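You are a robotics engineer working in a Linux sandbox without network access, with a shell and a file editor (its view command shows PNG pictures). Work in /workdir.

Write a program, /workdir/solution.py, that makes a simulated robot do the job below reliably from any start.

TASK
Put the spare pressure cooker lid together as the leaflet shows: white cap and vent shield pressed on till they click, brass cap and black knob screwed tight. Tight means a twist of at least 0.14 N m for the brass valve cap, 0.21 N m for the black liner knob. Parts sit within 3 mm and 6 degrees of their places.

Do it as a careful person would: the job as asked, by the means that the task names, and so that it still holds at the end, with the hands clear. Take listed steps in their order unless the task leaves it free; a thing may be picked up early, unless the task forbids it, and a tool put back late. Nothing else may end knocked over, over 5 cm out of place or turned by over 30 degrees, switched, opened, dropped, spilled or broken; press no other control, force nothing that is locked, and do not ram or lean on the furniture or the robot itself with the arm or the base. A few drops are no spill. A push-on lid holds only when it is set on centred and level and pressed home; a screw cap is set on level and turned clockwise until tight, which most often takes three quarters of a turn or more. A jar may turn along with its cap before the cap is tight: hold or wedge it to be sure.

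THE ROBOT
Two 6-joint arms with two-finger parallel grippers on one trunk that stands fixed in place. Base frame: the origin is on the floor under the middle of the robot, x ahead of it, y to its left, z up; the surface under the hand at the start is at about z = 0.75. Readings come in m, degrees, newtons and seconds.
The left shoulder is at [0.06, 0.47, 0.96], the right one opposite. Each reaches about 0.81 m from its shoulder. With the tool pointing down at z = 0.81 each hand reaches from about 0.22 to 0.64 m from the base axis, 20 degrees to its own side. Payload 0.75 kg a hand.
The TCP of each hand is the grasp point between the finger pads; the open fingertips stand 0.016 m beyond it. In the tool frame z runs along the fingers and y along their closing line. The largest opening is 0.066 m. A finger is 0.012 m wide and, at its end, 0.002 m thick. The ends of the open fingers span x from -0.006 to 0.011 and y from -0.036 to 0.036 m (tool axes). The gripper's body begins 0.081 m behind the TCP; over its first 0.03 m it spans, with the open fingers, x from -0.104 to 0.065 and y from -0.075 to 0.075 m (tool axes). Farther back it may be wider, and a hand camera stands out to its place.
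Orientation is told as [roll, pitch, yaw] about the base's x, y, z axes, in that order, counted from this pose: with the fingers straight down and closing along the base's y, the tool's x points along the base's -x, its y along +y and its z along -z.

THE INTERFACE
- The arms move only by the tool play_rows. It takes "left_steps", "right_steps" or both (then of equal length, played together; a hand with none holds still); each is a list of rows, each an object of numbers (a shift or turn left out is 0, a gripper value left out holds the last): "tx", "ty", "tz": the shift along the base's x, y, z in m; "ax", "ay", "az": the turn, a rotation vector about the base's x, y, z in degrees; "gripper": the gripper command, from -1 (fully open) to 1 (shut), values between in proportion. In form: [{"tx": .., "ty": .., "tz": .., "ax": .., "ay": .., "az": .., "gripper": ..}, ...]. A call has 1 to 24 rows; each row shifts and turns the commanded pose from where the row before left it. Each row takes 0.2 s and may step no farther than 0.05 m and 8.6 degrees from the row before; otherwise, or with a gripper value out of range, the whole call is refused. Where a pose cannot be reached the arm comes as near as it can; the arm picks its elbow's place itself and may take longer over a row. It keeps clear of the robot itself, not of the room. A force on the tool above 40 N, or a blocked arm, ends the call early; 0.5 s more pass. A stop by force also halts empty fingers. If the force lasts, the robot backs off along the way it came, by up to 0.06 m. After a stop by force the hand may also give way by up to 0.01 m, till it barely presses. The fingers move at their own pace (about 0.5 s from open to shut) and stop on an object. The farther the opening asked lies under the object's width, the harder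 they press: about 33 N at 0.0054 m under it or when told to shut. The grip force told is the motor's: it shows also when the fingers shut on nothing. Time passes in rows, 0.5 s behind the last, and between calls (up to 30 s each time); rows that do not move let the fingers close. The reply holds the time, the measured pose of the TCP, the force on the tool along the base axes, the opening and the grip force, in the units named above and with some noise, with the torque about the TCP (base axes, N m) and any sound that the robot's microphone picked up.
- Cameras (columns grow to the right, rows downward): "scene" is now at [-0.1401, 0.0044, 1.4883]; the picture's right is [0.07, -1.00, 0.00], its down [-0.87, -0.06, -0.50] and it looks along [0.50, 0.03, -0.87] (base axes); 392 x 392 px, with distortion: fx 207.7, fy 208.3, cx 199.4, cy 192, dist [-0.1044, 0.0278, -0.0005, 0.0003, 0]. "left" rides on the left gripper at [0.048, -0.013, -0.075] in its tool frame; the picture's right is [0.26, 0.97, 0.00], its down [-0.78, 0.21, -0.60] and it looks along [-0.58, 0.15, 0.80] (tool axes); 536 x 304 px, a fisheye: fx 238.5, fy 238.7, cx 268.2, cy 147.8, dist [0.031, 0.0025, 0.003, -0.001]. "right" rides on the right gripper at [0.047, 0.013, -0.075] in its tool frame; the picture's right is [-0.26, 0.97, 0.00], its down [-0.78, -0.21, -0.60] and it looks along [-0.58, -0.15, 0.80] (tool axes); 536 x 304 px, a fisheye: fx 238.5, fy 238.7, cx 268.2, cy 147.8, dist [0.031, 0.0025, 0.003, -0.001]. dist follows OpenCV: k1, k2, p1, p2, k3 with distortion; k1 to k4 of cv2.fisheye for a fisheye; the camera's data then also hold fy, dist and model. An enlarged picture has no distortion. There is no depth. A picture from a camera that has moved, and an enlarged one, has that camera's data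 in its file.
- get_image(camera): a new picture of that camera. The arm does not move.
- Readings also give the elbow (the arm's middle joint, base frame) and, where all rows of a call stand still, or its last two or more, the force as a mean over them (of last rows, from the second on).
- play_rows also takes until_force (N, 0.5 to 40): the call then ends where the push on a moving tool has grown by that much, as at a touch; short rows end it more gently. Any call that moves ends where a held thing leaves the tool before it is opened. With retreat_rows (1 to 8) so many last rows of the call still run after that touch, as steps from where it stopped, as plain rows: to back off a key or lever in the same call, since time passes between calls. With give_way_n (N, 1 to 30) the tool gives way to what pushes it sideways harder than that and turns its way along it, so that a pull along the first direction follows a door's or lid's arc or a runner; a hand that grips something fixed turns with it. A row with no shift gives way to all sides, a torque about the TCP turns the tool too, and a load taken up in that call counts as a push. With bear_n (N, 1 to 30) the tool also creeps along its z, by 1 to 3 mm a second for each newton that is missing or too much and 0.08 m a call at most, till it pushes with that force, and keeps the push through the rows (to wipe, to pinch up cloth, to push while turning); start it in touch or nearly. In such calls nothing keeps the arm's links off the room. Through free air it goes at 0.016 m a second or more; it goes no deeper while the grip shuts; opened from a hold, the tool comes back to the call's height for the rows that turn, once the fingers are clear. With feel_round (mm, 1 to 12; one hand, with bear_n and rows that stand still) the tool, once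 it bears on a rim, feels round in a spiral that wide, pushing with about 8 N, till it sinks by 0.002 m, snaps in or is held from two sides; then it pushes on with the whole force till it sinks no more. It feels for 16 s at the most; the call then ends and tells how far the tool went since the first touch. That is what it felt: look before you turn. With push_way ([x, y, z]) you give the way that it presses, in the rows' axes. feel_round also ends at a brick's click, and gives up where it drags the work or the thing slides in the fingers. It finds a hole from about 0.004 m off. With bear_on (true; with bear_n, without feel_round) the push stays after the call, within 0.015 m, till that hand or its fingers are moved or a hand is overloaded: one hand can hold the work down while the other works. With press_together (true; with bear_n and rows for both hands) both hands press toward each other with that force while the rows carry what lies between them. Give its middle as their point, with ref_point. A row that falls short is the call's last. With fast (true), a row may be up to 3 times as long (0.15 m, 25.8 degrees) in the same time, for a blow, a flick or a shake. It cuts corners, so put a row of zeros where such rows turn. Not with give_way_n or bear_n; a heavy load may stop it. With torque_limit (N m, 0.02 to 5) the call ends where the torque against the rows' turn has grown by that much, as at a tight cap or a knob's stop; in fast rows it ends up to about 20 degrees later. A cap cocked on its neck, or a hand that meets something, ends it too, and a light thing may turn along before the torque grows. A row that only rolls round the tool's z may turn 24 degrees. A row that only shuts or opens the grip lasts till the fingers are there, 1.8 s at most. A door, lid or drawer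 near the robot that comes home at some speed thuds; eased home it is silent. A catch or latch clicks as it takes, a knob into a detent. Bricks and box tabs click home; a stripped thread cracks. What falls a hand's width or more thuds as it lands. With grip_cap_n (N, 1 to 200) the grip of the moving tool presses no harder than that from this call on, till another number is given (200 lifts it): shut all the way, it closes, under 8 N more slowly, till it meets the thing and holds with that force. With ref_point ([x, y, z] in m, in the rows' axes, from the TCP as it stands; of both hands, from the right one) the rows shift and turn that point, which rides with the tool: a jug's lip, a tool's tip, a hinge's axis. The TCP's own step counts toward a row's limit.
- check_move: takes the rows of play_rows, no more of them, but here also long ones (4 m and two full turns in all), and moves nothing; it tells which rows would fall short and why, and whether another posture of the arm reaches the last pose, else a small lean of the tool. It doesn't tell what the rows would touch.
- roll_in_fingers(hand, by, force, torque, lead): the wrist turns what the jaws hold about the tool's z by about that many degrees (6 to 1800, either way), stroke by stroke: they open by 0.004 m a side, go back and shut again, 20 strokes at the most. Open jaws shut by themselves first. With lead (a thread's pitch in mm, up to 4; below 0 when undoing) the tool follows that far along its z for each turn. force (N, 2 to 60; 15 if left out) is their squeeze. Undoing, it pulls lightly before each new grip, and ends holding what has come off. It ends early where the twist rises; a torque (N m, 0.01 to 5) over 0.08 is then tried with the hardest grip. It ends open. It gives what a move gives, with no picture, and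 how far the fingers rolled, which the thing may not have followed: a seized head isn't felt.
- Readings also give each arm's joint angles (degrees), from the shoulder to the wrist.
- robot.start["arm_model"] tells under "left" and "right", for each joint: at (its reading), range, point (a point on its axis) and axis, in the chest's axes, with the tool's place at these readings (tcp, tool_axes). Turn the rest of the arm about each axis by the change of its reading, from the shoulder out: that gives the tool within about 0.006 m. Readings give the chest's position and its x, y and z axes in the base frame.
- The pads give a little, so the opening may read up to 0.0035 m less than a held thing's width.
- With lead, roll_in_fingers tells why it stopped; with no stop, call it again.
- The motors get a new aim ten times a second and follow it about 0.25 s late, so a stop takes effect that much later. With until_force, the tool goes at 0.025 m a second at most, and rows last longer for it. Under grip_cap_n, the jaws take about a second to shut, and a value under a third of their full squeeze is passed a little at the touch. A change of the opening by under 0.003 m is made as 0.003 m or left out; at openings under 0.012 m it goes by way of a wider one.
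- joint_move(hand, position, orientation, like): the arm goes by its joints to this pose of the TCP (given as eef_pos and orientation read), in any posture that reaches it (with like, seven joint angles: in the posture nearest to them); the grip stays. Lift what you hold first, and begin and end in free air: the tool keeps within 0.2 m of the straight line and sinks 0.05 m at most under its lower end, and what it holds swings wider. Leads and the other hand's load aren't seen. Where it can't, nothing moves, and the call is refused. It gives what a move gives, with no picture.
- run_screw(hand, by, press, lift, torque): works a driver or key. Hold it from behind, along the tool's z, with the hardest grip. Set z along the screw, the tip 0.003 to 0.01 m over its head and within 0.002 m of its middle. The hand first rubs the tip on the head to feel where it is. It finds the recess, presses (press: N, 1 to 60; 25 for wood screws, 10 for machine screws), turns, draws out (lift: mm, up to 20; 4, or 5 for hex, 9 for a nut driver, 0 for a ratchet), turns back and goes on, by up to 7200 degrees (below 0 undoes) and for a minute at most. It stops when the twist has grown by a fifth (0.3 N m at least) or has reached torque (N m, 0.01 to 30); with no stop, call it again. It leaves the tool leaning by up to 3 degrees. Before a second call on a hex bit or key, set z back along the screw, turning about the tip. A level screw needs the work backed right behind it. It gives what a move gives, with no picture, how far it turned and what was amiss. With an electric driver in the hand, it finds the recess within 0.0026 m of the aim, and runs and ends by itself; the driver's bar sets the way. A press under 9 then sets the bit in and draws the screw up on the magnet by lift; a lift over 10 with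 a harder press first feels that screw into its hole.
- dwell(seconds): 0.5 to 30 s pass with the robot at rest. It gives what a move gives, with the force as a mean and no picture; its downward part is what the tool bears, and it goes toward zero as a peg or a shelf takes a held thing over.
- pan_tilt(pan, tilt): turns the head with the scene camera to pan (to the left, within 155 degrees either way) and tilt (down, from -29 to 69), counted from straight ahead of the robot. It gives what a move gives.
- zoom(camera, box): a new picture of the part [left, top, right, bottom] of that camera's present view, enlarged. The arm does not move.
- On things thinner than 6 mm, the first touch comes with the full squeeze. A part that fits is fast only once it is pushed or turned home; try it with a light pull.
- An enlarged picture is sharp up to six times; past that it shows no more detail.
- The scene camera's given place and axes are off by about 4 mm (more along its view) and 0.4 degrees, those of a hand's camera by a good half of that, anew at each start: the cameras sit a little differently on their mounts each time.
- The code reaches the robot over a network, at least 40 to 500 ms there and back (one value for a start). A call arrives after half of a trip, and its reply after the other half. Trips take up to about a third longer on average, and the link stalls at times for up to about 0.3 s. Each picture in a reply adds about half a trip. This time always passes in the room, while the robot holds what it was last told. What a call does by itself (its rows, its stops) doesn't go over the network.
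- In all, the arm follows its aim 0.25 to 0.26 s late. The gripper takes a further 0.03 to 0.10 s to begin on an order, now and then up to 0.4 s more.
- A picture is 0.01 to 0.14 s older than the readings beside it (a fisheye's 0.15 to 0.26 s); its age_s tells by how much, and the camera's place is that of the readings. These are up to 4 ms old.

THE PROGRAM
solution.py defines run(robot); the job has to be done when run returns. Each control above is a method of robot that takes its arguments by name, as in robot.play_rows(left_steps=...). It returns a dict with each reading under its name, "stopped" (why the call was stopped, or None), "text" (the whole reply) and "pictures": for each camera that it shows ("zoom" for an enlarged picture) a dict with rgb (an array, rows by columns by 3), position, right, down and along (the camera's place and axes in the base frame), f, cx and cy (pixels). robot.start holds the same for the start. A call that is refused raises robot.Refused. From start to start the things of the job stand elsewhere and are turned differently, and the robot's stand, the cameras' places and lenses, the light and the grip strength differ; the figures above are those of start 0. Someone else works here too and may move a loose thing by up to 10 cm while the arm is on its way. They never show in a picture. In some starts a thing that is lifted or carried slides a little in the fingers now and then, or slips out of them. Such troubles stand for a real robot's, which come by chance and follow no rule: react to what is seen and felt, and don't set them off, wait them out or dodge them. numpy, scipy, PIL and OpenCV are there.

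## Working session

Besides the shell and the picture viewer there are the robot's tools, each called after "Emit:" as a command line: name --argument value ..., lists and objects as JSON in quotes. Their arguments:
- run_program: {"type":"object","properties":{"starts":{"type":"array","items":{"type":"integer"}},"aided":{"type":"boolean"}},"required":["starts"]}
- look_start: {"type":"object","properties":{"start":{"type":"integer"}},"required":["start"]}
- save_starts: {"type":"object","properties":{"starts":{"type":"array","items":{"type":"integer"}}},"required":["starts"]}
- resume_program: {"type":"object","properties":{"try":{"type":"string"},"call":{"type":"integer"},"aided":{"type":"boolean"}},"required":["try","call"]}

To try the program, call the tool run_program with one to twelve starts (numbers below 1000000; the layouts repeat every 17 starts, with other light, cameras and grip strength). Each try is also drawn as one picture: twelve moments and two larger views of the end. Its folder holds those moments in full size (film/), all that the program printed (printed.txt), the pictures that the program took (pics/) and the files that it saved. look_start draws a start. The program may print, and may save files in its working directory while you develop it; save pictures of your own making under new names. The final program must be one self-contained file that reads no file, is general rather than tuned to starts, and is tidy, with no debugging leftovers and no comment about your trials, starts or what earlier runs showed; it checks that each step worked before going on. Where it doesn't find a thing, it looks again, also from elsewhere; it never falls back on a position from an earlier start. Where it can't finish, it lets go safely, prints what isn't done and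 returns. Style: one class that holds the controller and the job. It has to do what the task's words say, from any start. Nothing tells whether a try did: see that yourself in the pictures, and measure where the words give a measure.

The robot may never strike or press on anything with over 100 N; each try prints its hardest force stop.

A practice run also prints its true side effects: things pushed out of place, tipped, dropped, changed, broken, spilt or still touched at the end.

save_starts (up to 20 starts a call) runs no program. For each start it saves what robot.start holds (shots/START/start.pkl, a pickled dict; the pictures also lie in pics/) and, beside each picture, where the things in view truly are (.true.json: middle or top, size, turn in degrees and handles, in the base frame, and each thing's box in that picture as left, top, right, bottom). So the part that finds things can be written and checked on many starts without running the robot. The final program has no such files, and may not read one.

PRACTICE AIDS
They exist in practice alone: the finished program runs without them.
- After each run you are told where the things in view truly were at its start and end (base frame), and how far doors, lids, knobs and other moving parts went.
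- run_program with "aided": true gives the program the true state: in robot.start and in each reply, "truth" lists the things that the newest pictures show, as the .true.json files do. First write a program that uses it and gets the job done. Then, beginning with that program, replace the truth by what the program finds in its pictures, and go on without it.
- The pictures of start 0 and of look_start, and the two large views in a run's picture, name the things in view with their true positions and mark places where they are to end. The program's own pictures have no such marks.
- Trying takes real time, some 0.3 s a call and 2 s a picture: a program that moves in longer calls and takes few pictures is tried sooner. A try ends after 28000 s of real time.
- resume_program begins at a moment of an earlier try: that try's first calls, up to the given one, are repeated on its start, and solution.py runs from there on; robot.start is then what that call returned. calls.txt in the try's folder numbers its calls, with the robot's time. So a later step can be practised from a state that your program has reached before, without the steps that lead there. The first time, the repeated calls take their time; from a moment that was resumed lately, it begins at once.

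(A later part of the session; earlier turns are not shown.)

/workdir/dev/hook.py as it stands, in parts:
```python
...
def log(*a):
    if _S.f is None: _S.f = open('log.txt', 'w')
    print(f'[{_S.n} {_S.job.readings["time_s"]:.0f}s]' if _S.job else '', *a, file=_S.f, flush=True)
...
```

Emit:
run_program --starts '[2,7,21,16]' --aided true

```text
start 2: the program ran to its end; ended at 2136 s after 1131 calls; force stops 0; side effects: none; picture: runs/031_start2/film.png
truly, at the start (base frame, m): red float middle [0.341, 0.161, 0.762], turned 95.0 degrees; safety valve plunger middle [0.423, -0.325, 0.775], turned 126.0 degrees; blue sealing ring middle [0.661, 0.367, 0.772], turned 90.0 degrees; aluminum liner plate middle [0.585, -0.216, 0.771], turned -82.0 degrees; white float cap middle [0.356, 0.26, 0.757], turned -56.0 degrees; brass valve cap middle [0.36, -0.128, 0.763], turned 89.0 degrees; vent shield middle [0.379, -0.364, 0.762], turned 127.0 degrees; black liner knob middle [0.444, -0.44, 0.76], turned 176.0 degrees; spare cooker lid middle [0.538, 0.03, 0.797], turned -90.0 degrees; green prep board middle [0.563, 0.03, 0.762], turned -90.0 degrees
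truly, at the end (base frame, m): red float middle [0.545, 0.004, 0.811], turned 71.0 degrees; blue sealing ring middle [0.517, 0.05, 0.808], turned 45.0 degrees; aluminum liner plate middle [0.517, 0.051, 0.815], turned -90.0 degrees; white float cap middle [0.545, 0.004, 0.823], turned 70.0 degrees; brass valve cap middle [0.465, 0.052, 0.816], turned 3.0 degrees; vent shield middle [0.549, 0.094, 0.811], turned -113.0 degrees; black liner knob middle [0.517, 0.051, 0.834], turned -73.0 degrees; tray divider middle [0.373, 0.791, 0.788], turned -90.0 degrees; tray divider middle [0.338, 0.791, 0.788], turned -90.0 degrees
black knob: the black knob does not get tight
The lid is put together.

start 7: the program ran to its end; ended at 1353 s after 716 calls; force stops 0; side effects: none; picture: runs/031_start7/film.png
truly, at the start (base frame, m): red float middle [0.479, 0.032, 0.774], turned -16.0 degrees; safety valve plunger middle [0.515, -0.011, 0.775], turned 35.0 degrees; blue sealing ring middle [0.611, 0.181, 0.772], turned 12.0 degrees; aluminum liner plate middle [0.628, -0.392, 0.771], turned -90.0 degrees; white float cap middle [0.345, -0.117, 0.76], turned -115.0 degrees; brass valve cap middle [0.4, -0.506, 0.776], turned 86.0 degrees; vent shield middle [0.353, -0.229, 0.762], turned -165.0 degrees; black liner knob middle [0.406, -0.366, 0.772], turned 168.0 degrees; spare cooker lid middle [0.538, -0.17, 0.797], turned -90.0 degrees; green prep board middle [0.563, -0.17, 0.762], turned -90.0 degrees
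truly, at the end (base frame, m): red float middle [0.568, -0.214, 0.811], turned 33.0 degrees; safety valve plunger middle [0.485, -0.169, 0.811], turned 120.0 degrees; blue sealing ring middle [0.279, 0.238, 0.76], turned -55.0 degrees; aluminum liner plate middle [0.628, -0.392, 0.771], turned -90.0 degrees; white float cap middle [0.568, -0.214, 0.823], turned -47.0 degrees; brass valve cap middle [0.485, -0.169, 0.816], turned -168.0 degrees; vent shield middle [0.568, -0.124, 0.811], turned -99.0 degrees; black liner knob middle [0.406, -0.366, 0.772], turned 168.0 degrees; tray divider middle [0.373, 0.591, 0.788], turned -90.0 degrees; tray divider middle [0.338, 0.591, 0.788], turned -90.0 degrees; linen tray middle [0.583, 0.591, 0.775], turned -90.0 degrees
sealing ring: the sealing ring does not show between the fingers
sealing ring: the sealing ring sits badly in the fingers
sealing ring: the sealing ring sits badly in the fingers
sealing ring: the sealing ring sits badly in the fingers
sealing ring: the sealing ring sits badly in the fingers
sealing ring: the sealing ring sits badly in the fingers
the sealing ring could not be fitted
the sealing ring sits badly in the fingers
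Not fitted: sealing ring, liner plate, black knob

start 21: the program ran to its end; ended at 2149 s after 1263 calls; force stops 0; side effects: none; picture: runs/031_start21/film.png
truly, at the start (base frame, m): red float middle [0.411, 0.046, 0.762], turned 73.0 degrees; safety valve plunger middle [0.413, -0.203, 0.763], turned 166.0 degrees; blue sealing ring middle [0.573, 0.381, 0.772], turned -168.0 degrees; aluminum liner plate middle [0.634, -0.225, 0.771], turned -103.0 degrees; white float cap middle [0.412, 0.142, 0.757], turned 62.0 degrees; brass valve cap middle [0.452, -0.33, 0.776], turned 103.0 degrees; vent shield middle [0.449, -0.239, 0.774], turned -102.0 degrees; black liner knob middle [0.412, -0.092, 0.76], turned -157.0 degrees; spare cooker lid middle [0.588, 0.08, 0.797], turned -90.0 degrees; green prep board middle [0.613, 0.08, 0.762], turned -90.0 degrees
truly, at the end (base frame, m): red float middle [0.562, 0.049, 0.811], turned 43.0 degrees; safety valve plunger middle [0.475, 0.082, 0.811], turned -93.0 degrees; blue sealing ring middle [0.526, 0.09, 0.808], turned -139.0 degrees; aluminum liner plate middle [0.526, 0.09, 0.815], turned -82.0 degrees; white float cap middle [0.562, 0.049, 0.823], turned 10.0 degrees; brass valve cap middle [0.475, 0.083, 0.816], turned -144.0 degrees; vent shield middle [0.552, 0.138, 0.811], turned -11.0 degrees; black liner knob middle [0.526, 0.09, 0.834], turned -145.0 degrees; tray divider middle [0.388, 0.841, 0.788], turned -90.0 degrees; tray divider middle [0.423, 0.841, 0.788], turned -90.0 degrees
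brass cap: the brass cap does not get tight
sealing ring: the sealing ring sits badly in the fingers
liner plate: the fingers do not get round the liner plate
The lid is put together.

start 16: the program ran to its end; ended at 375 s after 187 calls; force stops 0; side effects: none; picture: runs/031_start16/film.png
truly, at the start (base frame, m): red float middle [0.36, -0.053, 0.762], turned 103.0 degrees; safety valve plunger middle [0.386, -0.269, 0.763], turned 148.0 degrees; blue sealing ring middle [0.599, 0.295, 0.772], turned 93.0 degrees; aluminum liner plate middle [0.683, -0.389, 0.771], turned -173.0 degrees; white float cap middle [0.381, -0.017, 0.757], turned 171.0 degrees; brass valve cap middle [0.455, -0.372, 0.776], turned 113.0 degrees; vent shield middle [0.366, -0.317, 0.763], turned 86.0 degrees; black liner knob middle [0.435, -0.501, 0.767], turned 106.0 degrees; spare cooker lid middle [0.538, -0.07, 0.797], turned -90.0 degrees; green prep board middle [0.563, -0.07, 0.762], turned -90.0 degrees
truly, at the end (base frame, m): red float middle [0.568, -0.116, 0.811], turned 140.0 degrees; safety valve plunger middle [0.386, -0.269, 0.763], turned 148.0 degrees; blue sealing ring middle [0.599, 0.295, 0.772], turned 93.0 degrees; aluminum liner plate middle [0.683, -0.389, 0.771], turned -173.0 degrees; white float cap middle [0.381, -0.017, 0.757], turned 171.0 degrees; brass valve cap middle [0.455, -0.372, 0.776], turned 113.0 degrees; vent shield middle [0.366, -0.317, 0.763], turned 86.0 degrees; black liner knob middle [0.435, -0.501, 0.767], turned 106.0 degrees; tray divider middle [0.373, 0.691, 0.788], turned -90.0 degrees; tray divider middle [0.338, 0.691, 0.788], turned -90.0 degrees; linen tray middle [0.583, 0.691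, 0.775], turned -90.0 degrees
white cap: no hand can bring the white cap to its place
white cap: no hand can bring the white cap to its place
white cap: no hand can bring the white cap to its place
white cap: no hand can bring the white cap to its place
white cap: no hand can bring the white cap to its place
white cap: no hand can bring the white cap to its place
the white cap could not be fitted
Not fitted: white cap, plunger, brass cap, vent shield, sealing ring, liner plate, black knob
```

```bash
cd /workdir/runs; for s in 2 7 21 16; do echo == $s; grep "FITTED\|SURVEYED\|PRINT\|RECOVER\|SWEEP" 031_start$s/log.txt | cut -c1-120 | head -24; done
```

```text
== 2
[83 194s] SURVEYED real 175
[147 291s] FITTED red float real 281
[240 459s] FITTED white cap real 455
[281 515s] FITTED plunger real 521
[436 831s] FITTED brass cap real 969
[509 960s] FITTED vent shield real 1138
[556 1020s] FITTED sealing ring real 1230
[611 1098s] FITTED liner plate real 1356
[1085 2044s] PRINT black knob: the black knob does not get tight
[1085 2044s] RECOVER
[1126 2124s] FITTED black knob real 3097
[1126 2124s] RECOVER
[1131 2136s] PRINT The lid is put together.
== 7
[82 185s] SURVEYED real 173
[186 379s] FITTED red float real 353
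[251 488s] FITTED white cap real 483
[288 543s] FITTED plunger real 552
[433 835s] FITTED brass cap real 975
[485 915s] FITTED vent shield real 1105
[509 957s] PRINT sealing ring: the sealing ring does not show between the fingers
[509 957s] RECOVER
[569 1075s] PRINT sealing ring: the sealing ring sits badly in the fingers
[569 1075s] RECOVER
[652 1229s] PRINT sealing ring: the sealing ring sits badly in the fingers
[652 1229s] RECOVER
[667 1257s] PRINT sealing ring: the sealing ring sits badly in the fingers
[667 1257s] RECOVER
[682 1286s] PRINT sealing ring: the sealing ring sits badly in the fingers
[682 1286s] RECOVER
[697 1313s] PRINT sealing ring: the sealing ring sits badly in the fingers
[697 1313s] PRINT the sealing ring could not be fitted
[697 1313s] RECOVER
[712 1340s] PRINT the sealing ring sits badly in the fingers
[716 1353s] PRINT Not fitted: sealing ring, liner plate, black knob
== 21
[74 151s] SURVEYED real 148
[115 214s] FITTED red float real 213
[160 281s] FITTED white cap real 298
[201 347s] FITTED plunger real 370
[658 1118s] PRINT brass cap: the brass cap does not get tight
[658 1118s] RECOVER
[695 1166s] FITTED brass cap real 1605
[783 1304s] FITTED vent shield real 1778
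[801 1326s] PRINT sealing ring: the sealing ring sits badly in the fingers
[801 1326s] RECOVER
[876 1440s] FITTED sealing ring real 1974
[934 1531s] PRINT liner plate: the fingers do not get round the liner plate
[934 1531s] RECOVER
[998 1626s] FITTED liner plate real 2205
[1258 2138s] FITTED black knob real 3052
[1258 2138s] RECOVER
[1263 2149s] PRINT The lid is put together.
== 16
[80 183s] SURVEYED real 165
[120 238s] FITTED red float real 227
[122 242s] PRINT white cap: no hand can bring the white cap to its place
[122 242s] RECOVER
[134 267s] PRINT white cap: no hand can bring the white cap to its place
[134 267s] RECOVER
[146 291s] PRINT white cap: no hand can bring the white cap to its place
[146 291s] RECOVER
[158 315s] PRINT white cap: no hand can bring the white cap to its place
[158 315s] RECOVER
[170 339s] PRINT white cap: no hand can bring the white cap to its place
[170 339s] RECOVER
[182 363s] PRINT white cap: no hand can bring the white cap to its place
[182 363s] PRINT the white cap could not be fitted
[182 363s] RECOVER
[187 375s] PRINT Not fitted: white cap, plunger, brass cap, vent shield, sealing ring, liner plate, black knob
```

```bash
cd /workdir/runs && grep "TWIST" 031_start2/log.txt | sed 's/tilt 0 //g; s/(truth/(/g; s/@[0-9]*//g; s/limit //; s/  */ /g' | cut -c1-190 | tail -54 | awk 'NR%2==1 || NR>44' ; echo; grep "TWIST" 031_start21/log.txt | sed 's/tilt 0 //g; s/(truth/(/g; s/@[0-9]*//g; s/limit //; s/  */ /g' | cut -c1-190 | head -50 | awk 'NR%3==1 || NR>44'
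```

```text
[399 763s] TWIST 117 True push 4 0.12 total 1048 F [ 8.9 -6.1 3.8] M [ 0.14 0.29 -0.24] q [-40. 51. 56. -21. 60. 62.] ( [480. 31. 817.] yaw 16.0 ) ( [532. 33. 797.] yaw -89.0 )
[416 792s] TWIST 117 True push 4 0.12 total 1082 F [-7.1 12.2 -2. ] M [-0.29 0.01 -0.24] q [-53. 54. 50. 24. 68. -72.] ( [479. 31. 817.] yaw 5.0 ) ( [531. 32. 797.] yaw -89.0 )
[432 826s] TWIST 35 False push 4 0.28 total 1147 F [ 7.9 -11.7 2. ] M [0.37 0.12 0.4 ] q [-51. 46. 67. 17. 49. -43.] ( [474. 32. 816.] yaw 1.0 ) ( [526. 28. 797.] yaw -94.0 )
[688 1260s] TWIST 100 False push 4 0.12 total 101 F [-13.7 7.5 3.3] M [-0.21 0.01 0.13] q [-36. 58. 40. -26. 69. 66.] ( [525. 31. 842.] yaw -133.0 ) ( [525. 31. 797.] yaw -93.0 )
[704 1296s] TWIST 97 False push 4 0.12 total 296 F [-12.3 6.7 5. ] M [-0.23 0.02 0.13] q [-36. 58. 39. -25. 70. 66.] ( [524. 31. 841.] yaw 32.0 ) ( [524. 31. 797.] yaw -93.0 )
[720 1332s] TWIST 97 False push 4 0.12 total 491 F [-15.2 10.1 7.2] M [-0.18 -0.02 0.1 ] q [-36. 59. 38. -24. 71. 66.] ( [524. 31. 840.] yaw -164.0 ) ( [524. 31. 797.] yaw -94.0 )
[736 1369s] TWIST 100 False push 4 0.12 total 689 F [-13.8 8.7 4.9] M [-0.2 -0.16 0.13] q [-36. 60. 36. -25. 72. 67.] ( [524. 31. 840.] yaw -2.0 ) ( [524. 31. 797.] yaw -94.0 )
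[753 1406s] TWIST 100 False push 4 0.12 total 890 F [-16.5 10.1 6.6] M [-0.16 -0.02 0.11] q [-36. 61. 35. -26. 73. 69.] ( [524. 31. 839.] yaw 156.0 ) ( [524. 31. 797.] yaw -94.0 )
[773 1444s] TWIST 102 False push 4 0.12 total 992 F [-15.9 10.4 6.9] M [-0.17 -0.05 0.15] q [-36. 61. 34. -25. 73. 69.] ( [524. 31. 839.] yaw 56.0 ) ( [524. 31. 797.] yaw -94.0 )
[790 1477s] TWIST 0 False push 4 0.12 total 1094 F [ 13.6 -11.1 1.6] M [-0.09 0.29 -0.01] q [-35. 61. 34. -26. 74. 70.] ( [523. 33. 838.] yaw -48.0 ) ( [523. 33. 797.] yaw -94.0 )
[807 1510s] TWIST 105 False push 4 0.12 total 1199 F [-7.9 5. 8. ] M [0.2 0.14 0.08] q [-35. 60. 37. -26. 72. 70.] ( [523. 34. 838.] yaw -152.0 ) ( [523. 34. 797.] yaw -93.0 )
[824 1546s] TWIST 105 False push 4 0.12 total 1410 F [-16.3 9.3 5.8] M [-0.01 -0.12 0.15] q [-35. 61. 35. -26. 73. 71.] ( [523. 34. 837.] yaw -3.0 ) ( [523. 34. 797.] yaw -93.0 )
[842 1581s] TWIST 0 False push 4 0.12 total 1517 F [ 3.5 -4.7 0.4] M [-0.21 0.32 0.02] q [-35. 60. 36. -27. 73. 72.] ( [522. 34. 837.] yaw -112.0 ) ( [522. 34. 798.] yaw -94.0 )
[858 1616s] TWIST 105 False push 4 0.12 total 1727 F [-13.8 9.1 5.5] M [-0.12 -0.02 0.14] q [-35. 61. 35. -26. 74. 71.] ( [522. 34. 836.] yaw 37.0 ) ( [522. 34. 797.] yaw -93.0 )
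[877 1647s] TWIST 0 False push 4 0.42 total 1726 F [ 11.6 -10.3 2.7] M [ 0.02 0.34 -0.07] q [-35. 61. 35. -27. 74. 73.] ( [522. 35. 836.] yaw 37.0 ) ( [522. 35. 797.] yaw -93.0 )
[895 1684s] TWIST 0 False push 4 0.12 total 1834 F [ 2.5 -4.4 1.3] M [-0.1 0.37 -0.01] q [-35. 61. 34. -27. 75. 73.] ( [522. 36. 836.] yaw -69.0 ) ( [522. 36. 797.] yaw -93.0 )
[913 1718s] TWIST 0 False push 4 0.12 total 1942 F [ 12.7 -10.9 0.9] M [ 0.01 0.36 -0.01] q [-35. 62. 33. -27. 76. 74.] ( [522. 36. 835.] yaw -178.0 ) ( [522. 36. 797.] yaw -93.0 )
[931 1753s] TWIST 0 False push 4 0.12 total 1943 F [-9.3 4.3 -0.3] M [-0.29 -0.26 0.13] q [-35. 62. 33. -27. 76. 76.] ( [522. 39. 835.] yaw -179.0 ) ( [522. 39. 797.] yaw -92.0 )
[949 1788s] TWIST 117 False push 4 0.12 total 2062 F [-18.3 13. 7.6] M [-0.14 -0.48 0.13] q [-35. 64. 29. -27. 80. 76.] ( [520. 43. 835.] yaw 61.0 ) ( [519. 43. 798.] yaw -90.0 )
[970 1825s] TWIST 0 False push 4 0.12 total 2061 F [-2.3 -0.1 7.4] M [-0.1 0.16 0.04] q [-34. 63. 32. -28. 79. 78.] ( [519. 43. 835.] yaw 61.0 ) ( [519. 43. 797.] yaw -90.0 )
[985 1852s] TWIST 0 False push 4 0.12 total 2061 F [-2.9 0.9 6.7] M [-0.25 -0.07 0.09] q [-34. 64. 30. -28. 80. 78.] ( [520. 43. 835.] yaw 60.0 ) ( [520. 43. 797.] yaw -90.0 )
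[1002 1884s] TWIST 0 False push 4 0.12 total 2061 F [ 7.5 -5.3 9.6] M [ 0.04 0.46 -0.08] q [-34. 64. 29. -29. 81. 79.] ( [520. 43. 835.] yaw 60.0 ) ( [520. 43. 797.] yaw -90.0 )
[1016 1916s] TWIST 0 False push 4 0.12 total 2061 F [-1. -1.6 9.4] M [-0.13 0.22 0.05] q [-34. 64. 28. -27. 82. 78.] ( [520. 43. 835.] yaw 60.0 ) ( [520. 43. 797.] yaw -90.0 )
[1025 1935s] TWIST 0 False push 4 0.12 total 2062 F [ 4.5 -5.9 2.1] M [-0.23 0.05 -0.03] q [-34. 65. 27. -28. 82. 80.] ( [520. 43. 835.] yaw 59.0 ) ( [520. 43. 797.] yaw -90.0 )
[1034 1953s] TWIST 0 False push 4 0.12 total 2061 F [ 0.8 -2.5 5. ] M [-0.16 0.19 0.05] q [-34. 66. 26. -28. 82. 80.] ( [520. 43. 835.] yaw 58.0 ) ( [520. 43. 797.] yaw -90.0 )
[1043 1972s] TWIST 0 False push 4 0.12 total 2062 F [-0.1 -1.1 5.1] M [-0.26 0.12 0.02] q [-34. 67. 24. -28. 84. 80.] ( [520. 44. 835.] yaw 58.0 ) ( [520. 44. 797.] yaw -90.0 )
[1052 1989s] TWIST 0 False push 4 0.12 total 2062 F [-3.9 2. 3.9] M [-0.18 0. 0.16] q [-34. 70. 17. -28. 88. 78.] ( [521. 43. 835.] yaw 57.0 ) ( [521. 43. 797.] yaw -90.0 )
[1067 2013s] TWIST 0 False push 4 0.12 total 2062 F [-0.5 -0.5 2.4] M [-0.11 0.08 0.08] q [-34. 67. 23. -27. 85. 79.] ( [520. 45. 835.] yaw 57.0 ) ( [520. 45. 797.] yaw -89.0 )
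[1077 2033s] TWIST 0 False push 4 0.12 total 2062 F [ 3.3 -4.6 1.7] M [-0.18 -0.06 -0.04] q [-34. 66. 25. -28. 85. 80.] ( [519. 48. 835.] yaw 56.0 ) ( [519. 48. 797.] yaw -89.0 )
[1103 2075s] TWIST 118 True push 4 0.12 total 2166 F [ 8.5 -4.3 4.3] M [ 0.26 0.31 -0.28] q [-35. 52. 54. -27. 60. 65.] ( [519. 50. 834.] yaw -49.0 ) ( [519. 50. 797.] yaw -89.0 )
[1113 2097s] TWIST 35 False push 4 0.42 total 2199 F [ 5.8 -7.3 2.2] M [0.34 0.09 0.44] q [-47. 45. 67. 21. 45. -43.] ( [519. 50. 834.] yaw -63.0 ) ( [519. 50. 797.] yaw -90.0 )
[1122 2118s] TWIST 35 False push 4 0.42 total 2232 F [ 9.1 -10.1 1.4] M [ 0.32 -0.01 0.4 ] q [-47. 45. 67. 21. 44. -42.] ( [517. 50. 834.] yaw -73.0 ) ( [517. 50. 797.] yaw -91.0 )

[258 450s] TWIST 65 False push 5 0.12 total 66 F [-12.2 6.1 4.1] M [-0.26 -0.13 0.13] q [-33. 56. 45. -23. 70. 77.] ( [534. 81. 821.] yaw 145.0 ) ( [586. 80. 797.] yaw -91.0 )
[294 516s] TWIST 117 False push 4 0.12 total 420 F [-8. 3.5 3.7] M [-0.11 -0.14 0.1 ] q [-32. 56. 46. -24. 70. 79.] ( [531. 82. 819.] yaw 151.0 ) ( [583. 80. 797.] yaw -92.0 )
[319 569s] TWIST 117 False push 4 0.12 total 775 F [-14.6 7.4 3.1] M [-0.15 -0.25 0.1 ] q [-32. 57. 44. -24. 72. 81.] ( [531. 82. 818.] yaw 151.0 ) ( [583. 81. 797.] yaw -92.0 )
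[344 617s] TWIST 117 True push 4 0.12 total 1067 F [ 0.4 -0.3 2.3] M [ 0.01 0.26 -0.16] q [-38. 43. 72. -6. 40. 12.] ( [529. 83. 816.] yaw -149.0 ) ( [581. 82. 797.] yaw -91.0 )
[369 663s] TWIST 35 False push 4 0.28 total 1145 F [ 6.4 -6.4 0.7] M [0.32 0.05 0.12] q [-44. 45. 69. 15. 45. -40.] ( [526. 83. 816.] yaw -156.0 ) ( [578. 80. 797.] yaw -93.0 )
[399 709s] TWIST 117 True push 4 0.12 total 1200 F [-9.5 9.6 0.4] M [-0.22 -0.28 -0.25] q [-46. 49. 60. 21. 57. -65.] ( [524. 82. 817.] yaw -156.0 ) ( [576. 79. 798.] yaw -94.0 )
[425 753s] TWIST 35 False push 4 0.28 total 1279 F [ 8.8 -8.6 -0.6] M [0.21 0.06 0.06] q [-44. 44. 71. 16. 44. -40.] ( [521. 81. 816.] yaw -155.0 ) ( [573. 78. 797.] yaw -93.0 )
[450 790s] TWIST 117 True push 4 0.12 total 1329 F [-8.4 9.6 -3.7] M [-0.36 -0.12 -0.17] q [-47. 48. 62. 22. 57. -67.] ( [515. 79. 817.] yaw -154.0 ) ( [567. 78. 798.] yaw -92.0 )
[478 834s] TWIST 35 False push 4 0.28 total 1404 F [ 6.9 -8.3 2.5] M [0.18 0.04 0.2 ] q [-45. 43. 72. 16. 43. -39.] ( [511. 77. 816.] yaw -156.0 ) ( [563. 74. 797.] yaw -93.0 )
[502 868s] TWIST 117 True push 4 0.12 total 1457 F [-7.8 9. -3. ] M [-0.35 -0.13 -0.22] q [-48. 47. 65. 23. 55. -68.] ( [505. 77. 817.] yaw -156.0 ) ( [557. 73. 797.] yaw -94.0 )
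[527 910s] TWIST 35 False push 4 0.28 total 1534 F [ 7.8 -9.9 1. ] M [0.34 0.02 0.1 ] q [-46. 42. 74. 16. 42. -41.] ( [502. 76. 816.] yaw -157.0 ) ( [554. 72. 797.] yaw -95.0 )
[552 947s] TWIST 117 True push 4 0.12 total 1587 F [-7.2 8.7 -2.7] M [-0.31 -0.16 -0.23] q [-48. 45. 68. 23. 53. -67.] ( [497. 78. 817.] yaw -158.0 ) ( [549. 73. 798.] yaw -96.0 )
[577 994s] TWIST 35 False push 4 0.28 total 1667 F [ 8.9 -9.4 -1.1] M [ 0.17 -0.1 0.1 ] q [-47. 41. 75. 17. 42. -43.] ( [494. 75. 816.] yaw -158.0 ) ( [546. 70. 797.] yaw -95.0 )
[600 1029s] TWIST 117 True push 4 0.12 total 1726 F [-7.4 8.5 -2.3] M [-0.29 -0.16 -0.22] q [-49. 44. 71. 23. 52. -67.] ( [489. 77. 817.] yaw -159.0 ) ( [541. 72. 798.] yaw -96.0 )
[624 1071s] TWIST 35 False push 4 0.28 total 1803 F [ 8.2 -10.5 0.5] M [0.31 0.05 0.11] q [-47. 40. 78. 17. 41. -42.] ( [485. 73. 816.] yaw -157.0 ) ( [537. 69. 797.] yaw -94.0 )
[642 1099s] TWIST 35 False push 4 0.28 total 1848 F [ 7.6 -9.6 1.6] M [0.39 0.04 0.09] q [-48. 40. 79. 18. 40. -43.] ( [484. 72. 816.] yaw -156.0 ) ( [536. 68. 797.] yaw -94.0 )
[651 1110s] TWIST 117 True push 4 0.12 total 1850 F [-7.9 8.5 -2.4] M [-0.37 -0.03 -0.25] q [-51. 46. 66. 25. 58. -76.] ( [482. 70. 817.] yaw -152.0 ) ( [534. 69. 798.] yaw -92.0 )
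[675 1138s] TWIST 118 True push 4 0.12 total 1855 F [-9.4 10.1 0.6] M [-0.23 -0.14 -0.24] q [-46. 50. 56. 8. 67. -60.] ( [480. 71. 817.] yaw -154.0 ) ( [532. 70. 797.] yaw -91.0 )
[683 1149s] TWIST 35 True push 4 0.28 total 1864 F [ 0.8 -1.3 -0.8] M [0.06 0.1 0.02] q [-46. 50. 56. 7. 67. -59.] ( [480. 69. 816.] yaw -153.0 ) ( [532. 68. 797.] yaw -90.0 )
[691 1161s] TWIST 35 True push 4 0.28 total 1874 F [-0.3 -0.3 0.1] M [-0.01 -0.03 -0.04] q [-46. 50. 56. 7. 67. -59.] ( [480. 68. 816.] yaw -153.0 ) ( [532. 68. 797.] yaw -91.0 )
[1032 1678s] TWIST 100 False push 5 0.12 total 100 F [-13.3 5.2 6. ] M [-0.14 0.06 0.16] q [-30. 56. 45. -35. 71. 88.] ( [532. 71. 842.] yaw 127.0 ) ( [532. 71. 797.] yaw -89.0 )
```

```bash
cd /workdir/runs && for s in 2 7 21 16; do echo -n "$s: "; grep -h "fingers 0.0" 031_start$s/log.txt | awk '{print $NF}' | sort -n | tail -1; done; sed 's/tilt 0 //g; s/(truth/(/g; s/@[0-9]*//g; s/limit //; s/  */ /g' 031_start21/log.txt | grep -v TEXT | awk -F'[][ ]' '($2>=335 && $2<=392) || ($2>=660 && $2<=696)' | cut -c1-170; grep TWIST 031_start7/log.txt | tail -5 | sed 's/tilt 0 //g; s/(truth/(/g; s/@[0-9]*//g; s/limit //; s/  */ /g' | cut -c1-190;  grep TWIST 031_start21/log.txt | tail -8 | sed 's/tilt 0 //g; s/(truth/(/g; s/@[0-9]*//g; s/limit //; s/  */ /g' | cut -c1-190
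```

```text
2: 33.7
7: 33.3
21: 27.6
16: 32.3
[335 597s] fingers 0.0 -> 25.5 F 27.1
[335 597s] gripped ( [583. 80. 797.] yaw -91.0 )
[336 602s] TWIST 117 False push 4 0.12 total 1010 F [-17.1 8.9 5.8] M [-0.1 -0.07 0.16] q [-32. 58. 43. -24. 72. 81.] ( [531. 81. 817.] yaw -90.0 ) ( [583. 81. 797.] yaw 
[337 604s] lower to 0.0 push 0 -> 0.0 [-0.1 -0.1 0. 0.1 0.3 0.1] F [-17.6 11.6 2.4] M [-0.21 -0.11 0.12]
[338 605s] fingers 43.0 -> 43.5 F 0.1
[341 610s] lidfit 0.48 [-4.74 0.73 0.81 -0.19 0.36 0.23]
[342 612s] settle 1x [ 0.39 0.03 0.17 -0.2 -0.46 0.09]
[343 614s] fingers 0.0 -> 25.8 F 27.0
[343 614s] gripped ( [581. 82. 798.] yaw -91.0 )
[344 617s] STOPPED play_rows stopped in row 12 (left hand): the torque grew by the amount asked; the commanded pose is now the measured one
[344 617s] TWIST 117 True push 4 0.12 total 1067 F [ 0.4 -0.3 2.3] M [ 0.01 0.26 -0.16] q [-38. 43. 72. -6. 40. 12.] ( [529. 83. 816.] yaw -149.0 ) ( [581. 82. 797.] yaw 
[345 618s] lower to 0.0 push 0 -> 0.2 [ 0.1 -0.1 0.2 0.1 -0.1 0.2] F [-4.8 3.8 -0.6] M [ 0.1 0.02 -0.01]
[346 620s] fingers 43.0 -> 42.8 F 0.0
[349 624s] lidfit 0.61 [ 2.96 0.97 -0.76 0.26 -0.27 0.3 ]
[351 627s] settle 2x [ 0.27 -0.04 1.01 -0.26 -0.45 0.26]
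[352 628s] fingers 0.0 -> 25.8 F 26.7
[352 628s] gripped ( [581. 81. 797.] yaw -91.0 )
[353 636s] TWIST 35 False push 4 0.28 total 1101 F [ 9.9 -9.6 1.1] M [0.34 0.09 0.11] q [-44. 45. 68. 15. 45. -39.] ( [528. 82. 816.] yaw -154.0 ) ( [580. 81. 797.] yaw -
[354 637s] lower to 0.0 push 0 -> 0.1 [-0. 0.1 0.1 0.2 -0.1 -0.2] F [ 11.9 -11. -3.1] M [0.22 0.24 0.02]
[355 638s] fingers 43.0 -> 43.5 F 0.0
[358 641s] lidfit 0.52 [ 1.09 0.43 -0.23 -0.01 0.53 -0.4 ]
[359 643s] settle 1x [ 0.72 0.14 1.37 -0.07 -0.2 0.07]
[360 644s] fingers 0.0 -> 25.8 F 27.1
[360 644s] gripped ( [581. 81. 797.] yaw -92.0 )
[361 645s] STOPPED play_rows stopped in row 3 (left hand): the torque grew by the amount asked; the commanded pose is now the measured one
[361 645s] TWIST 117 True push 4 0.12 total 1111 F [-8.9 9.2 -2. ] M [-0.26 -0.1 -0.28] q [-46. 50. 58. 22. 58. -65.] ( [527. 83. 817.] yaw -155.0 ) ( [579. 81. 797.] yaw
[362 647s] lower to 0.0 push 0 -> 0.4 [ 0.2 -0.4 0.4 -0. -0.2 0.5] F [-6.6 6.7 -4.8] M [0.2 0.33 0.02]
[363 648s] fingers 43.0 -> 43.2 F 0.1
[366 650s] lidfit 0.64 [-2.7 -1.92 -0.16 -0.06 -0.61 -0.87]
[367 652s] settle 1x [ 1. -0.27 0.54 -0.12 -0.25 0.23]
[368 653s] fingers 0.0 -> 25.8 F 27.0
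[368 653s] gripped ( [579. 81. 797.] yaw -92.0 )
[369 663s] TWIST 35 False push 4 0.28 total 1145 F [ 6.4 -6.4 0.7] M [0.32 0.05 0.12] q [-44. 45. 69. 15. 45. -40.] ( [526. 83. 816.] yaw -156.0 ) ( [578. 80. 797.] yaw -
[370 665s] lower to 0.0 push 0 -> 0.1 [-0.1 0.1 0.1 0.1 -0. -0.2] F [ 11.9 -11.8 -4.7] M [0.21 0.3 0. ]
[371 666s] fingers 43.0 -> 42.8 F 0.1
[374 669s] lidfit 0.53 [ 1.03 -0.21 0.42 -0.21 0.5 -0.47]
[375 671s] settle 1x [0.1 0.39 0.72 0.23 0.05 0.1 ]
[376 672s] fingers 0.0 -> 25.8 F 26.7
[376 672s] gripped ( [578. 79. 797.] yaw -93.0 )
[377 673s] STOPPED play_rows stopped in row 3 (left hand): the torque grew by the amount asked; the commanded pose is now the measured one
[377 673s] TWIST 117 True push 4 0.12 total 1155 F [-8.8 10.4 -2.4] M [-0.25 -0.16 -0.19] q [-46. 49. 59. 21. 57. -65.] ( [525. 83. 817.] yaw -156.0 ) ( [577. 80. 797.] y
[378 674s] lower to 0.0 push 0 -> 3.1 [ 1.6 -0.6 3.1 -0.2 -0.1 0.7] F [-4.3 5. -3.8] M [0.26 0.21 0.04]
[379 675s] fingers 43.0 -> 43.2 F 0.0
[382 678s] lidfit 0.66 [-4.21 -0.07 -0.32 0.46 -0.34 -0.24]
[390 689s] settle 8x [ 0.04 0.18 0.48 -0.03 0.01 -0.21]
[391 691s] fingers 0.0 -> 25.8 F 26.9
[391 691s] gripped ( [577. 79. 797.] yaw -93.0 )
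[392 700s] TWIST 35 False push 4 0.28 total 1189 F [ 10.5 -11.1 0.2] M [0.3 0.07 0.16] q [-44. 44. 69. 16. 44. -41.] ( [525. 82. 816.] yaw -156.0 ) ( [577. 79. 797.] yaw 
[663 1123s] lidfit 0.59 [0.48 0.21 0.65 0.03 0.21 0.04]
[663 1123s] SITS brass cap -0.1 score 0.72 col 1.00 [ 0.2 0.1 -0.1 0. -0.1 -0. ] ( [482. 71. 816.] yaw -152.0 ) ( [533. 69. 797.] yaw -92.0 )
[664 1124s] fingers 43.0 -> 42.5 F 0.0
[667 1128s] loose 0.77 [ 0.27 -0.02 -0.49 0.14 0.08 0.02]
[669 1130s] loose 0.78 [ 0.09 -0.22 -0.04 -0.15 -0.03 -0.02]
[670 1132s] settle 1x [ 0.8 -1.06 0.56 -0.22 -0.36 0.11]
[673 1136s] settle 2x [-0.5 0.5 0.58 0.17 0.05 0.33]
[674 1137s] fingers 0.0 -> 25.5 F 27.0
[674 1137s] gripped ( [534. 69. 797.] yaw -92.0 )
[675 1138s] STOPPED play_rows stopped in row 3 (left hand): the torque grew by the amount asked; the commanded pose is now the measured one
[675 1138s] TWIST 118 True push 4 0.12 total 1855 F [-9.4 10.1 0.6] M [-0.23 -0.14 -0.24] q [-46. 50. 56. 8. 67. -60.] ( [480. 71. 817.] yaw -154.0 ) ( [532. 70. 797.] ya
[676 1140s] lower to 0.0 push 0 -> 3.0 [ 1.7 -1.6 3. -0.4 -0.2 1.2] F [-6. 6.2 -3.2] M [ 0.19 0.25 -0.05]
[677 1141s] fingers 43.0 -> 43.2 F 0.0
[680 1143s] lidfit 0.64 [-0.15 -0.16 -2.43 0.05 -0.26 2.09]
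[681 1145s] settle 1x [ 0.27 -0.24 -0.03 -0.07 0.01 0. ]
[682 1146s] fingers 0.0 -> 25.5 F 26.8
[682 1146s] gripped ( [532. 68. 797.] yaw -90.0 )
[683 1149s] STOPPED play_rows stopped in row 8 (left hand): the torque grew by the amount asked; the commanded pose is now the measured one
[683 1149s] TWIST 35 True push 4 0.28 total 1864 F [ 0.8 -1.3 -0.8] M [0.06 0.1 0.02] q [-46. 50. 56. 7. 67. -59.] ( [480. 69. 816.] yaw -153.0 ) ( [532. 68. 797.] yaw -9
[684 1150s] lower to 0.0 push 0 -> 0.9 [ 0.4 -0.3 0.9 -0.2 -0.2 0.4] F [ 14.7 -15.4 -8.2] M [0.28 0.28 0.09]
[685 1151s] fingers 43.0 -> 43.5 F 0.1
[688 1154s] lidfit 0.61 [ 0.15 -0.1 0.71 0.11 0.11 0.2 ]
[689 1156s] settle 1x [ 0.21 -0.44 0.8 0.23 0.06 0.44]
[690 1156s] fingers 0.0 -> 25.8 F 26.8
[690 1156s] gripped ( [532. 68. 797.] yaw -90.0 )
[691 1161s] STOPPED play_rows stopped in row 9 (left hand): the torque grew by the amount asked; the commanded pose is now the measured one
[691 1161s] TWIST 35 True push 4 0.28 total 1874 F [-0.3 -0.3 0.1] M [-0.01 -0.03 -0.04] q [-46. 50. 56. 7. 67. -59.] ( [480. 68. 816.] yaw -153.0 ) ( [532. 68. 797.] yaw
[692 1162s] lower to 0.0 push 0 -> 1.0 [ 0.2 0.7 1. -0. 0.1 0. ] F [ 10.9 -11. -8.7] M [ 0.1 0.27 -0.02]
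[693 1163s] fingers 43.0 -> 43.5 F 0.0
[695 1166s] lidfit 0.60 [ 0.28 -0.04 -0.62 -0.11 0.01 -0.48]
[695 1166s] SITS brass cap -2.8 score 0.59 col 1.00 [ 0.2 0.5 -2.8 -0. 0.6 0. ] ( [480. 69. 816.] yaw -153.0 ) ( [532. 68. 797.] yaw -91.0 )
[695 1166s] FITTED brass cap real 1605
[396 766s] TWIST 117 False push 4 0.12 total 911 F [-2.1 -0.8 -3.8] M [ 0.22 -0.21 0.01] q [ 36. 42. 70. -2. 69. 143.] ( [ 485. -168. 817.] yaw -5.0 ) ( [ 537. -168. 797.] yaw -90.0 )
[405 788s] TWIST 117 False push 4 0.12 total 1028 F [5.7 4.1 3.1] M [-0.02 0.17 0.03] q [ 35. 42. 70. -2. 69. 143.] ( [ 485. -168. 817.] yaw -121.0 ) ( [ 537. -168. 797.] yaw -90.0 )
[413 803s] TWIST 117 True push 4 0.12 total 1064 F [-8.6 -6.3 -1.7] M [ 0.34 -0.18 -0.18] q [36. 43. 69. -2. 70. 62.] ( [ 485. -169. 817.] yaw -156.0 ) ( [ 537. -169. 797.] yaw -89.0 )
[421 818s] TWIST 35 True push 4 0.28 total 1077 F [-1. -1.3 -0.2] M [-0.03 -0.16 -0.02] q [ 36. 43. 69. -2. 70. -13.] ( [ 485. -170. 816.] yaw -168.0 ) ( [ 537. -169. 797.] yaw -89.0 )
[429 830s] TWIST 35 True push 4 0.28 total 1088 F [-1.5 -0.6 -0.8] M [-0.09 -0.02 -0.05] q [ 36. 43. 68. -2. 70. -13.] ( [ 485. -169. 816.] yaw -168.0 ) ( [ 537. -169. 797.] yaw -89.0 )
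[1195 2018s] TWIST 0 False push 4 0.12 total 1875 F [ 15.8 -12.2 3.1] M [ 0.03 0.38 -0.01] q [-32. 60. 35. -24. 82. 88.] ( [527. 85. 835.] yaw 144.0 ) ( [527. 85. 797.] yaw -84.0 )
[1204 2037s] TWIST 117 False push 4 0.12 total 1993 F [-20.6 12. 7.5] M [ 0.04 -0.25 0.12] q [-32. 61. 34. -24. 82. 88.] ( [527. 85. 835.] yaw 26.0 ) ( [527. 85. 797.] yaw -84.0 )
[1213 2052s] TWIST 0 False push 4 0.12 total 1993 F [ 15.1 -11.2 0.8] M [-0.07 0.18 0.01] q [-31. 60. 37. -25. 81. 89.] ( [527. 86. 835.] yaw 26.0 ) ( [527. 86. 797.] yaw -83.0 )
[1221 2068s] TWIST 117 False push 4 0.12 total 2111 F [-19.5 11.4 6.7] M [ 0.14 -0.02 0.11] q [-32. 61. 34. -24. 82. 88.] ( [527. 86. 835.] yaw -92.0 ) ( [527. 86. 797.] yaw -83.0 )
[1229 2083s] TWIST 0 False push 4 0.12 total 2111 F [ 14.5 -11.2 1.1] M [ 0.03 0.41 -0.09] q [-31. 60. 36. -24. 81. 88.] ( [527. 88. 835.] yaw -91.0 ) ( [527. 88. 797.] yaw -82.0 )
[1237 2098s] TWIST 117 True push 4 0.12 total 2147 F [-5. 5.2 -1.7] M [-0.38 -0.13 -0.15] q [-40. 41. 73. 1. 41. -5.] ( [526. 90. 834.] yaw -128.0 ) ( [526. 90. 797.] yaw -82.0 )
[1246 2114s] TWIST 35 False push 4 0.42 total 2180 F [ 7.6 -8.4 3.7] M [0.22 0.2 0.42] q [-43. 42. 70. 15. 46. -40.] ( [527. 89. 834.] yaw -143.0 ) ( [527. 89. 797.] yaw -82.0 )
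[1254 2133s] TWIST 35 False push 4 0.42 total 2211 F [ 8.5 -9.6 1.6] M [-0.01 0.14 0.53] q [-43. 42. 70. 14. 45. -40.] ( [527. 89. 834.] yaw -145.0 ) ( [527. 89. 797.] yaw -82.0 )
```

```bash
cd /workdir/runs && cat > /workdir/lg.sh <<'E'
#!/bin/bash
# lg.sh run from to [width]
sed 's/tilt 0 //g; s/(truth/(/g; s/@[0-9]*//g; s/limit //; s/  */ /g; s/\[ /[/g' /workdir/runs/$1/log.txt | grep -v "TEXT play_rows stopped" | awk -F'[][ ]' -v a=$2 -v b=$3 '$2>=a && $2<=b' | cut -c1-${4:-170}
E
chmod +x /workdir/lg.sh; /workdir/lg.sh 031_start7 485 670 | grep -v "settle\|fingers"
```

```text
[485 915s] lidfit 0.68 [-0.2 0.33 0.13 0.09 0.25 -0.06]
[485 915s] SITS vent shield 0.2 score 0.67 col 1.00 [0.1 -0.2 0.2 0.3 -0. 0. ] ( [568. -124. 811.] yaw -99.0 ) ( [537. -168. 797.] yaw -89.0 )
[485 915s] FITTED vent shield real 1105
[489 928s] inspect sealing ring True [612. 184.1 773.3] lean 0.4 ( [611. 181. 772.] yaw 12.0 )
[489 928s] PLAN sealing ring left stage pitch -30 q pick [-21. 43. 84. -39. 49. -87.] put [-44. 36. 101. -26. 65. -36.] [275. 60. 750.] lean 0.0 az -7 yaw -82.5
[495 938s] loose 0.55 [1.54 0.59 -0.69 0.23 0.09 -0.03]
[498 940s] loose 0.57 [-0.3 0.67 0.66 -0.3 -0.47 -0.03]
[504 947s] held 0.60 [1.03 -0.97 1.5 -0.05 0.68 0.8 ]
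[509 957s] held 0.16 [0. 0. 0. 0. 0. 0.]
[509 957s] RECOVER
[517 970s] held 0.65 [-4.12 -0.51 15.1 0.94 12.13 0.78]
[521 978s] held 0.65 [0.02 -0.02 0.51 0.12 -0.15 0.15]
[524 983s] lower to 0.0 push 0 -> 1.9 [0.1 -0.9 1.9 -0.1 -0.1 -0.5] F [0.4 0.4 8.9] M [-0.11 0.29 -0.29]
[525 985s] lower to -2.0 push 0 -> 1.9 [0.2 -1.1 1.9 -0.3 -0.1 -0.5] F [-4.2 4.2 11.8] M [-0.11 -0.15 -0.03]
[526 986s] released ( [499. 115. 772.] yaw 9.0 )
[531 1001s] lidfit 0.65 [-0.09 -0.14 -0.3 0.01 -0.14 -0.19]
[531 1001s] SITS sealing ring inf score 0.33 col 0.00 [-0. -0.1 -1.9 -0.1 0.6 -0. ] ( [499. 115. 772.] yaw 9.0 ) ( [537. -168. 797.] yaw -89.0 )
[533 1006s] lidfit 0.62 [-0.25 0.81 0.2 0.27 0.08 0.22]
[533 1006s] SITS sealing ring inf score 0.30 col 0.06 [-0.2 0.1 -1.4 -0.5 -0.2 -0. ] ( [499. 115. 772.] yaw 9.0 ) ( [537. -168. 797.] yaw -89.0 )
[536 1015s] lidfit 0.66 [-0.07 -0.89 0.15 -0.12 0.04 -0.14]
[536 1015s] SITS sealing ring inf score 0.27 col 0.00 [-0.1 -0.1 -1.6 1.1 -0.2 -0. ] ( [499. 115. 772.] yaw 9.0 ) ( [537. -168. 797.] yaw -89.0 )
[543 1036s] inspect sealing ring True [499.4 117.5 773.1] lean 0.3 ( [499. 115. 772.] yaw 9.0 )
[543 1036s] PLAN sealing ring left stage pitch 0 q pick [-33. 38. 86. -0. 56. -55.] put [-50. 35. 96. 0. 49. -5.] [275. 60. 750.] lean 0.0 az 24 yaw -67.5
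[548 1042s] loose 0.54 [1.25 -0.27 -0.34 -0.41 -0.15 0.03]
[551 1045s] loose 0.51 [0.1 0.47 0.2 -0.04 -0.09 0.01]
[560 1056s] held 0.54 [-2.61 0.65 -0.29 -0.15 -0.16 -0.63]
[565 1066s] held 0.46 [2.98 0.46 14.59 0.78 16.16 -0.52]
[569 1075s] held 0.40 [-1.42 0.61 -4.66 2. 7.67 -1.48]
[569 1075s] RECOVER
[576 1087s] held 0.49 [0.82 -0.58 1.45 -1.15 0.25 0.95]
[586 1102s] lower to 0.0 push 0 -> 7.3 [1.1 -0.4 7.3 0.2 -0.2 -0.2] F [-11.7 7.4 25.5] M [0.35 0.37 0.1 ]
[587 1104s] lower to -2.0 push 0 -> 7.3 [1.3 -0.4 7.3 0.3 -0.4 -0.2] F [-13.3 9.4 27.6] M [0.24 0.4 0.03]
[588 1106s] released ( [500. 118. 772.] yaw 12.0 )
[593 1121s] lidfit 0.64 [0.38 0.3 -0.11 -0.14 -0.13 -0.02]
[593 1121s] SITS sealing ring inf score 0.34 col 0.00 [-0.1 -0.1 -2. -0.1 0.4 -0. ] ( [500. 118. 772.] yaw 12.0 ) ( [537. -169. 797.] yaw -89.0 )
[595 1126s] lidfit 0.63 [0.05 0.49 0.16 0.27 0.1 0.14]
[595 1126s] SITS sealing ring inf score 0.31 col 0.05 [-0. -0. -2.3 0.2 0. -0. ] ( [500. 118. 772.] yaw 12.0 ) ( [537. -169. 797.] yaw -89.0 )
[598 1135s] lidfit 0.66 [-0.36 -0.82 -0.22 -0.12 0.04 -0.12]
[598 1135s] SITS sealing ring inf score 0.26 col 0.00 [-0.3 -0. -1.5 1.1 -0.1 -0. ] ( [500. 118. 772.] yaw 12.0 ) ( [537. -169. 797.] yaw -89.0 )
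[601 1142s] inspect sealing ring True [500.6 121.7 772.2] lean 0.2 ( [500. 118. 772.] yaw 12.0 )
[601 1142s] PLAN sealing ring left stage pitch 0 q pick [-32. 38. 86. -0. 55. -54.] put [-50. 35. 96. 0. 49. -5.] [275. 60. 750.] lean 0.0 az -3 yaw -67.5
[609 1158s] loose 0.52 [1.81 -1.08 0.51 -0.09 -0.51 0.02]
[612 1160s] loose 0.53 [0.06 0.34 0.39 -0.01 0.27 -0.02]
[618 1167s] held 0.53 [-0.65 1.03 0.07 -0. -0.16 -1.04]
[623 1176s] held 0.44 [3.04 0.63 11.04 2.95 15.66 -0.89]
[627 1184s] held 0.57 [-0.72 1. 1.43 -1.63 0.95 -1.18]
[629 1188s] lower to 0.0 push 0 -> 0.6 [0.5 0.9 0.6 -0.1 -0. -0.3] F [-0.3 0.1 3.3] M [0.13 0.19 -0.11]
[630 1190s] lower to -2.0 push 0 -> 0.5 [0.6 0.8 0.5 -0.2 0.1 -0.2] F [-2.7 3.5 11.1] M [0.3 0.07 -0.09]
[631 1192s] released ( [273. 60. 760.] yaw -56.0 )
[634 1198s] inspect sealing ring True [275.2 62.2 760.9] lean 0.1 ( [273. 60. 760.] yaw -56.0 )
[634 1198s] PLAN sealing ring right last pitch 15 q pick [60. 42. 82. -6. 41. 19.] put [23. 38. 80. -3. 48. 9.] [538.4 -165.4 801.3] lean 0.2 az 80 yaw -28.9
[642 1218s] loose 0.56 [-1. 0.47 -0.74 0.12 0.05 0. ]
[645 1220s] loose 0.53 [-0.04 0.29 1.58 -0.86 -0.14 0.06]
[652 1229s] held 0.56 [6.57 0.43 5.62 2.6 0.16 -1.39]
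[652 1229s] RECOVER
[659 1241s] held 0.56 [-1.74 0.12 -6.69 -0.82 -4.29 0.19]
[663 1249s] held 0.27 [5.6 0.81 0.83 -0.91 9.53 -0.62]
[667 1257s] held 0.36 [5.2 0.13 9.19 -0.12 6.66 -0.08]
[667 1257s] RECOVER
```

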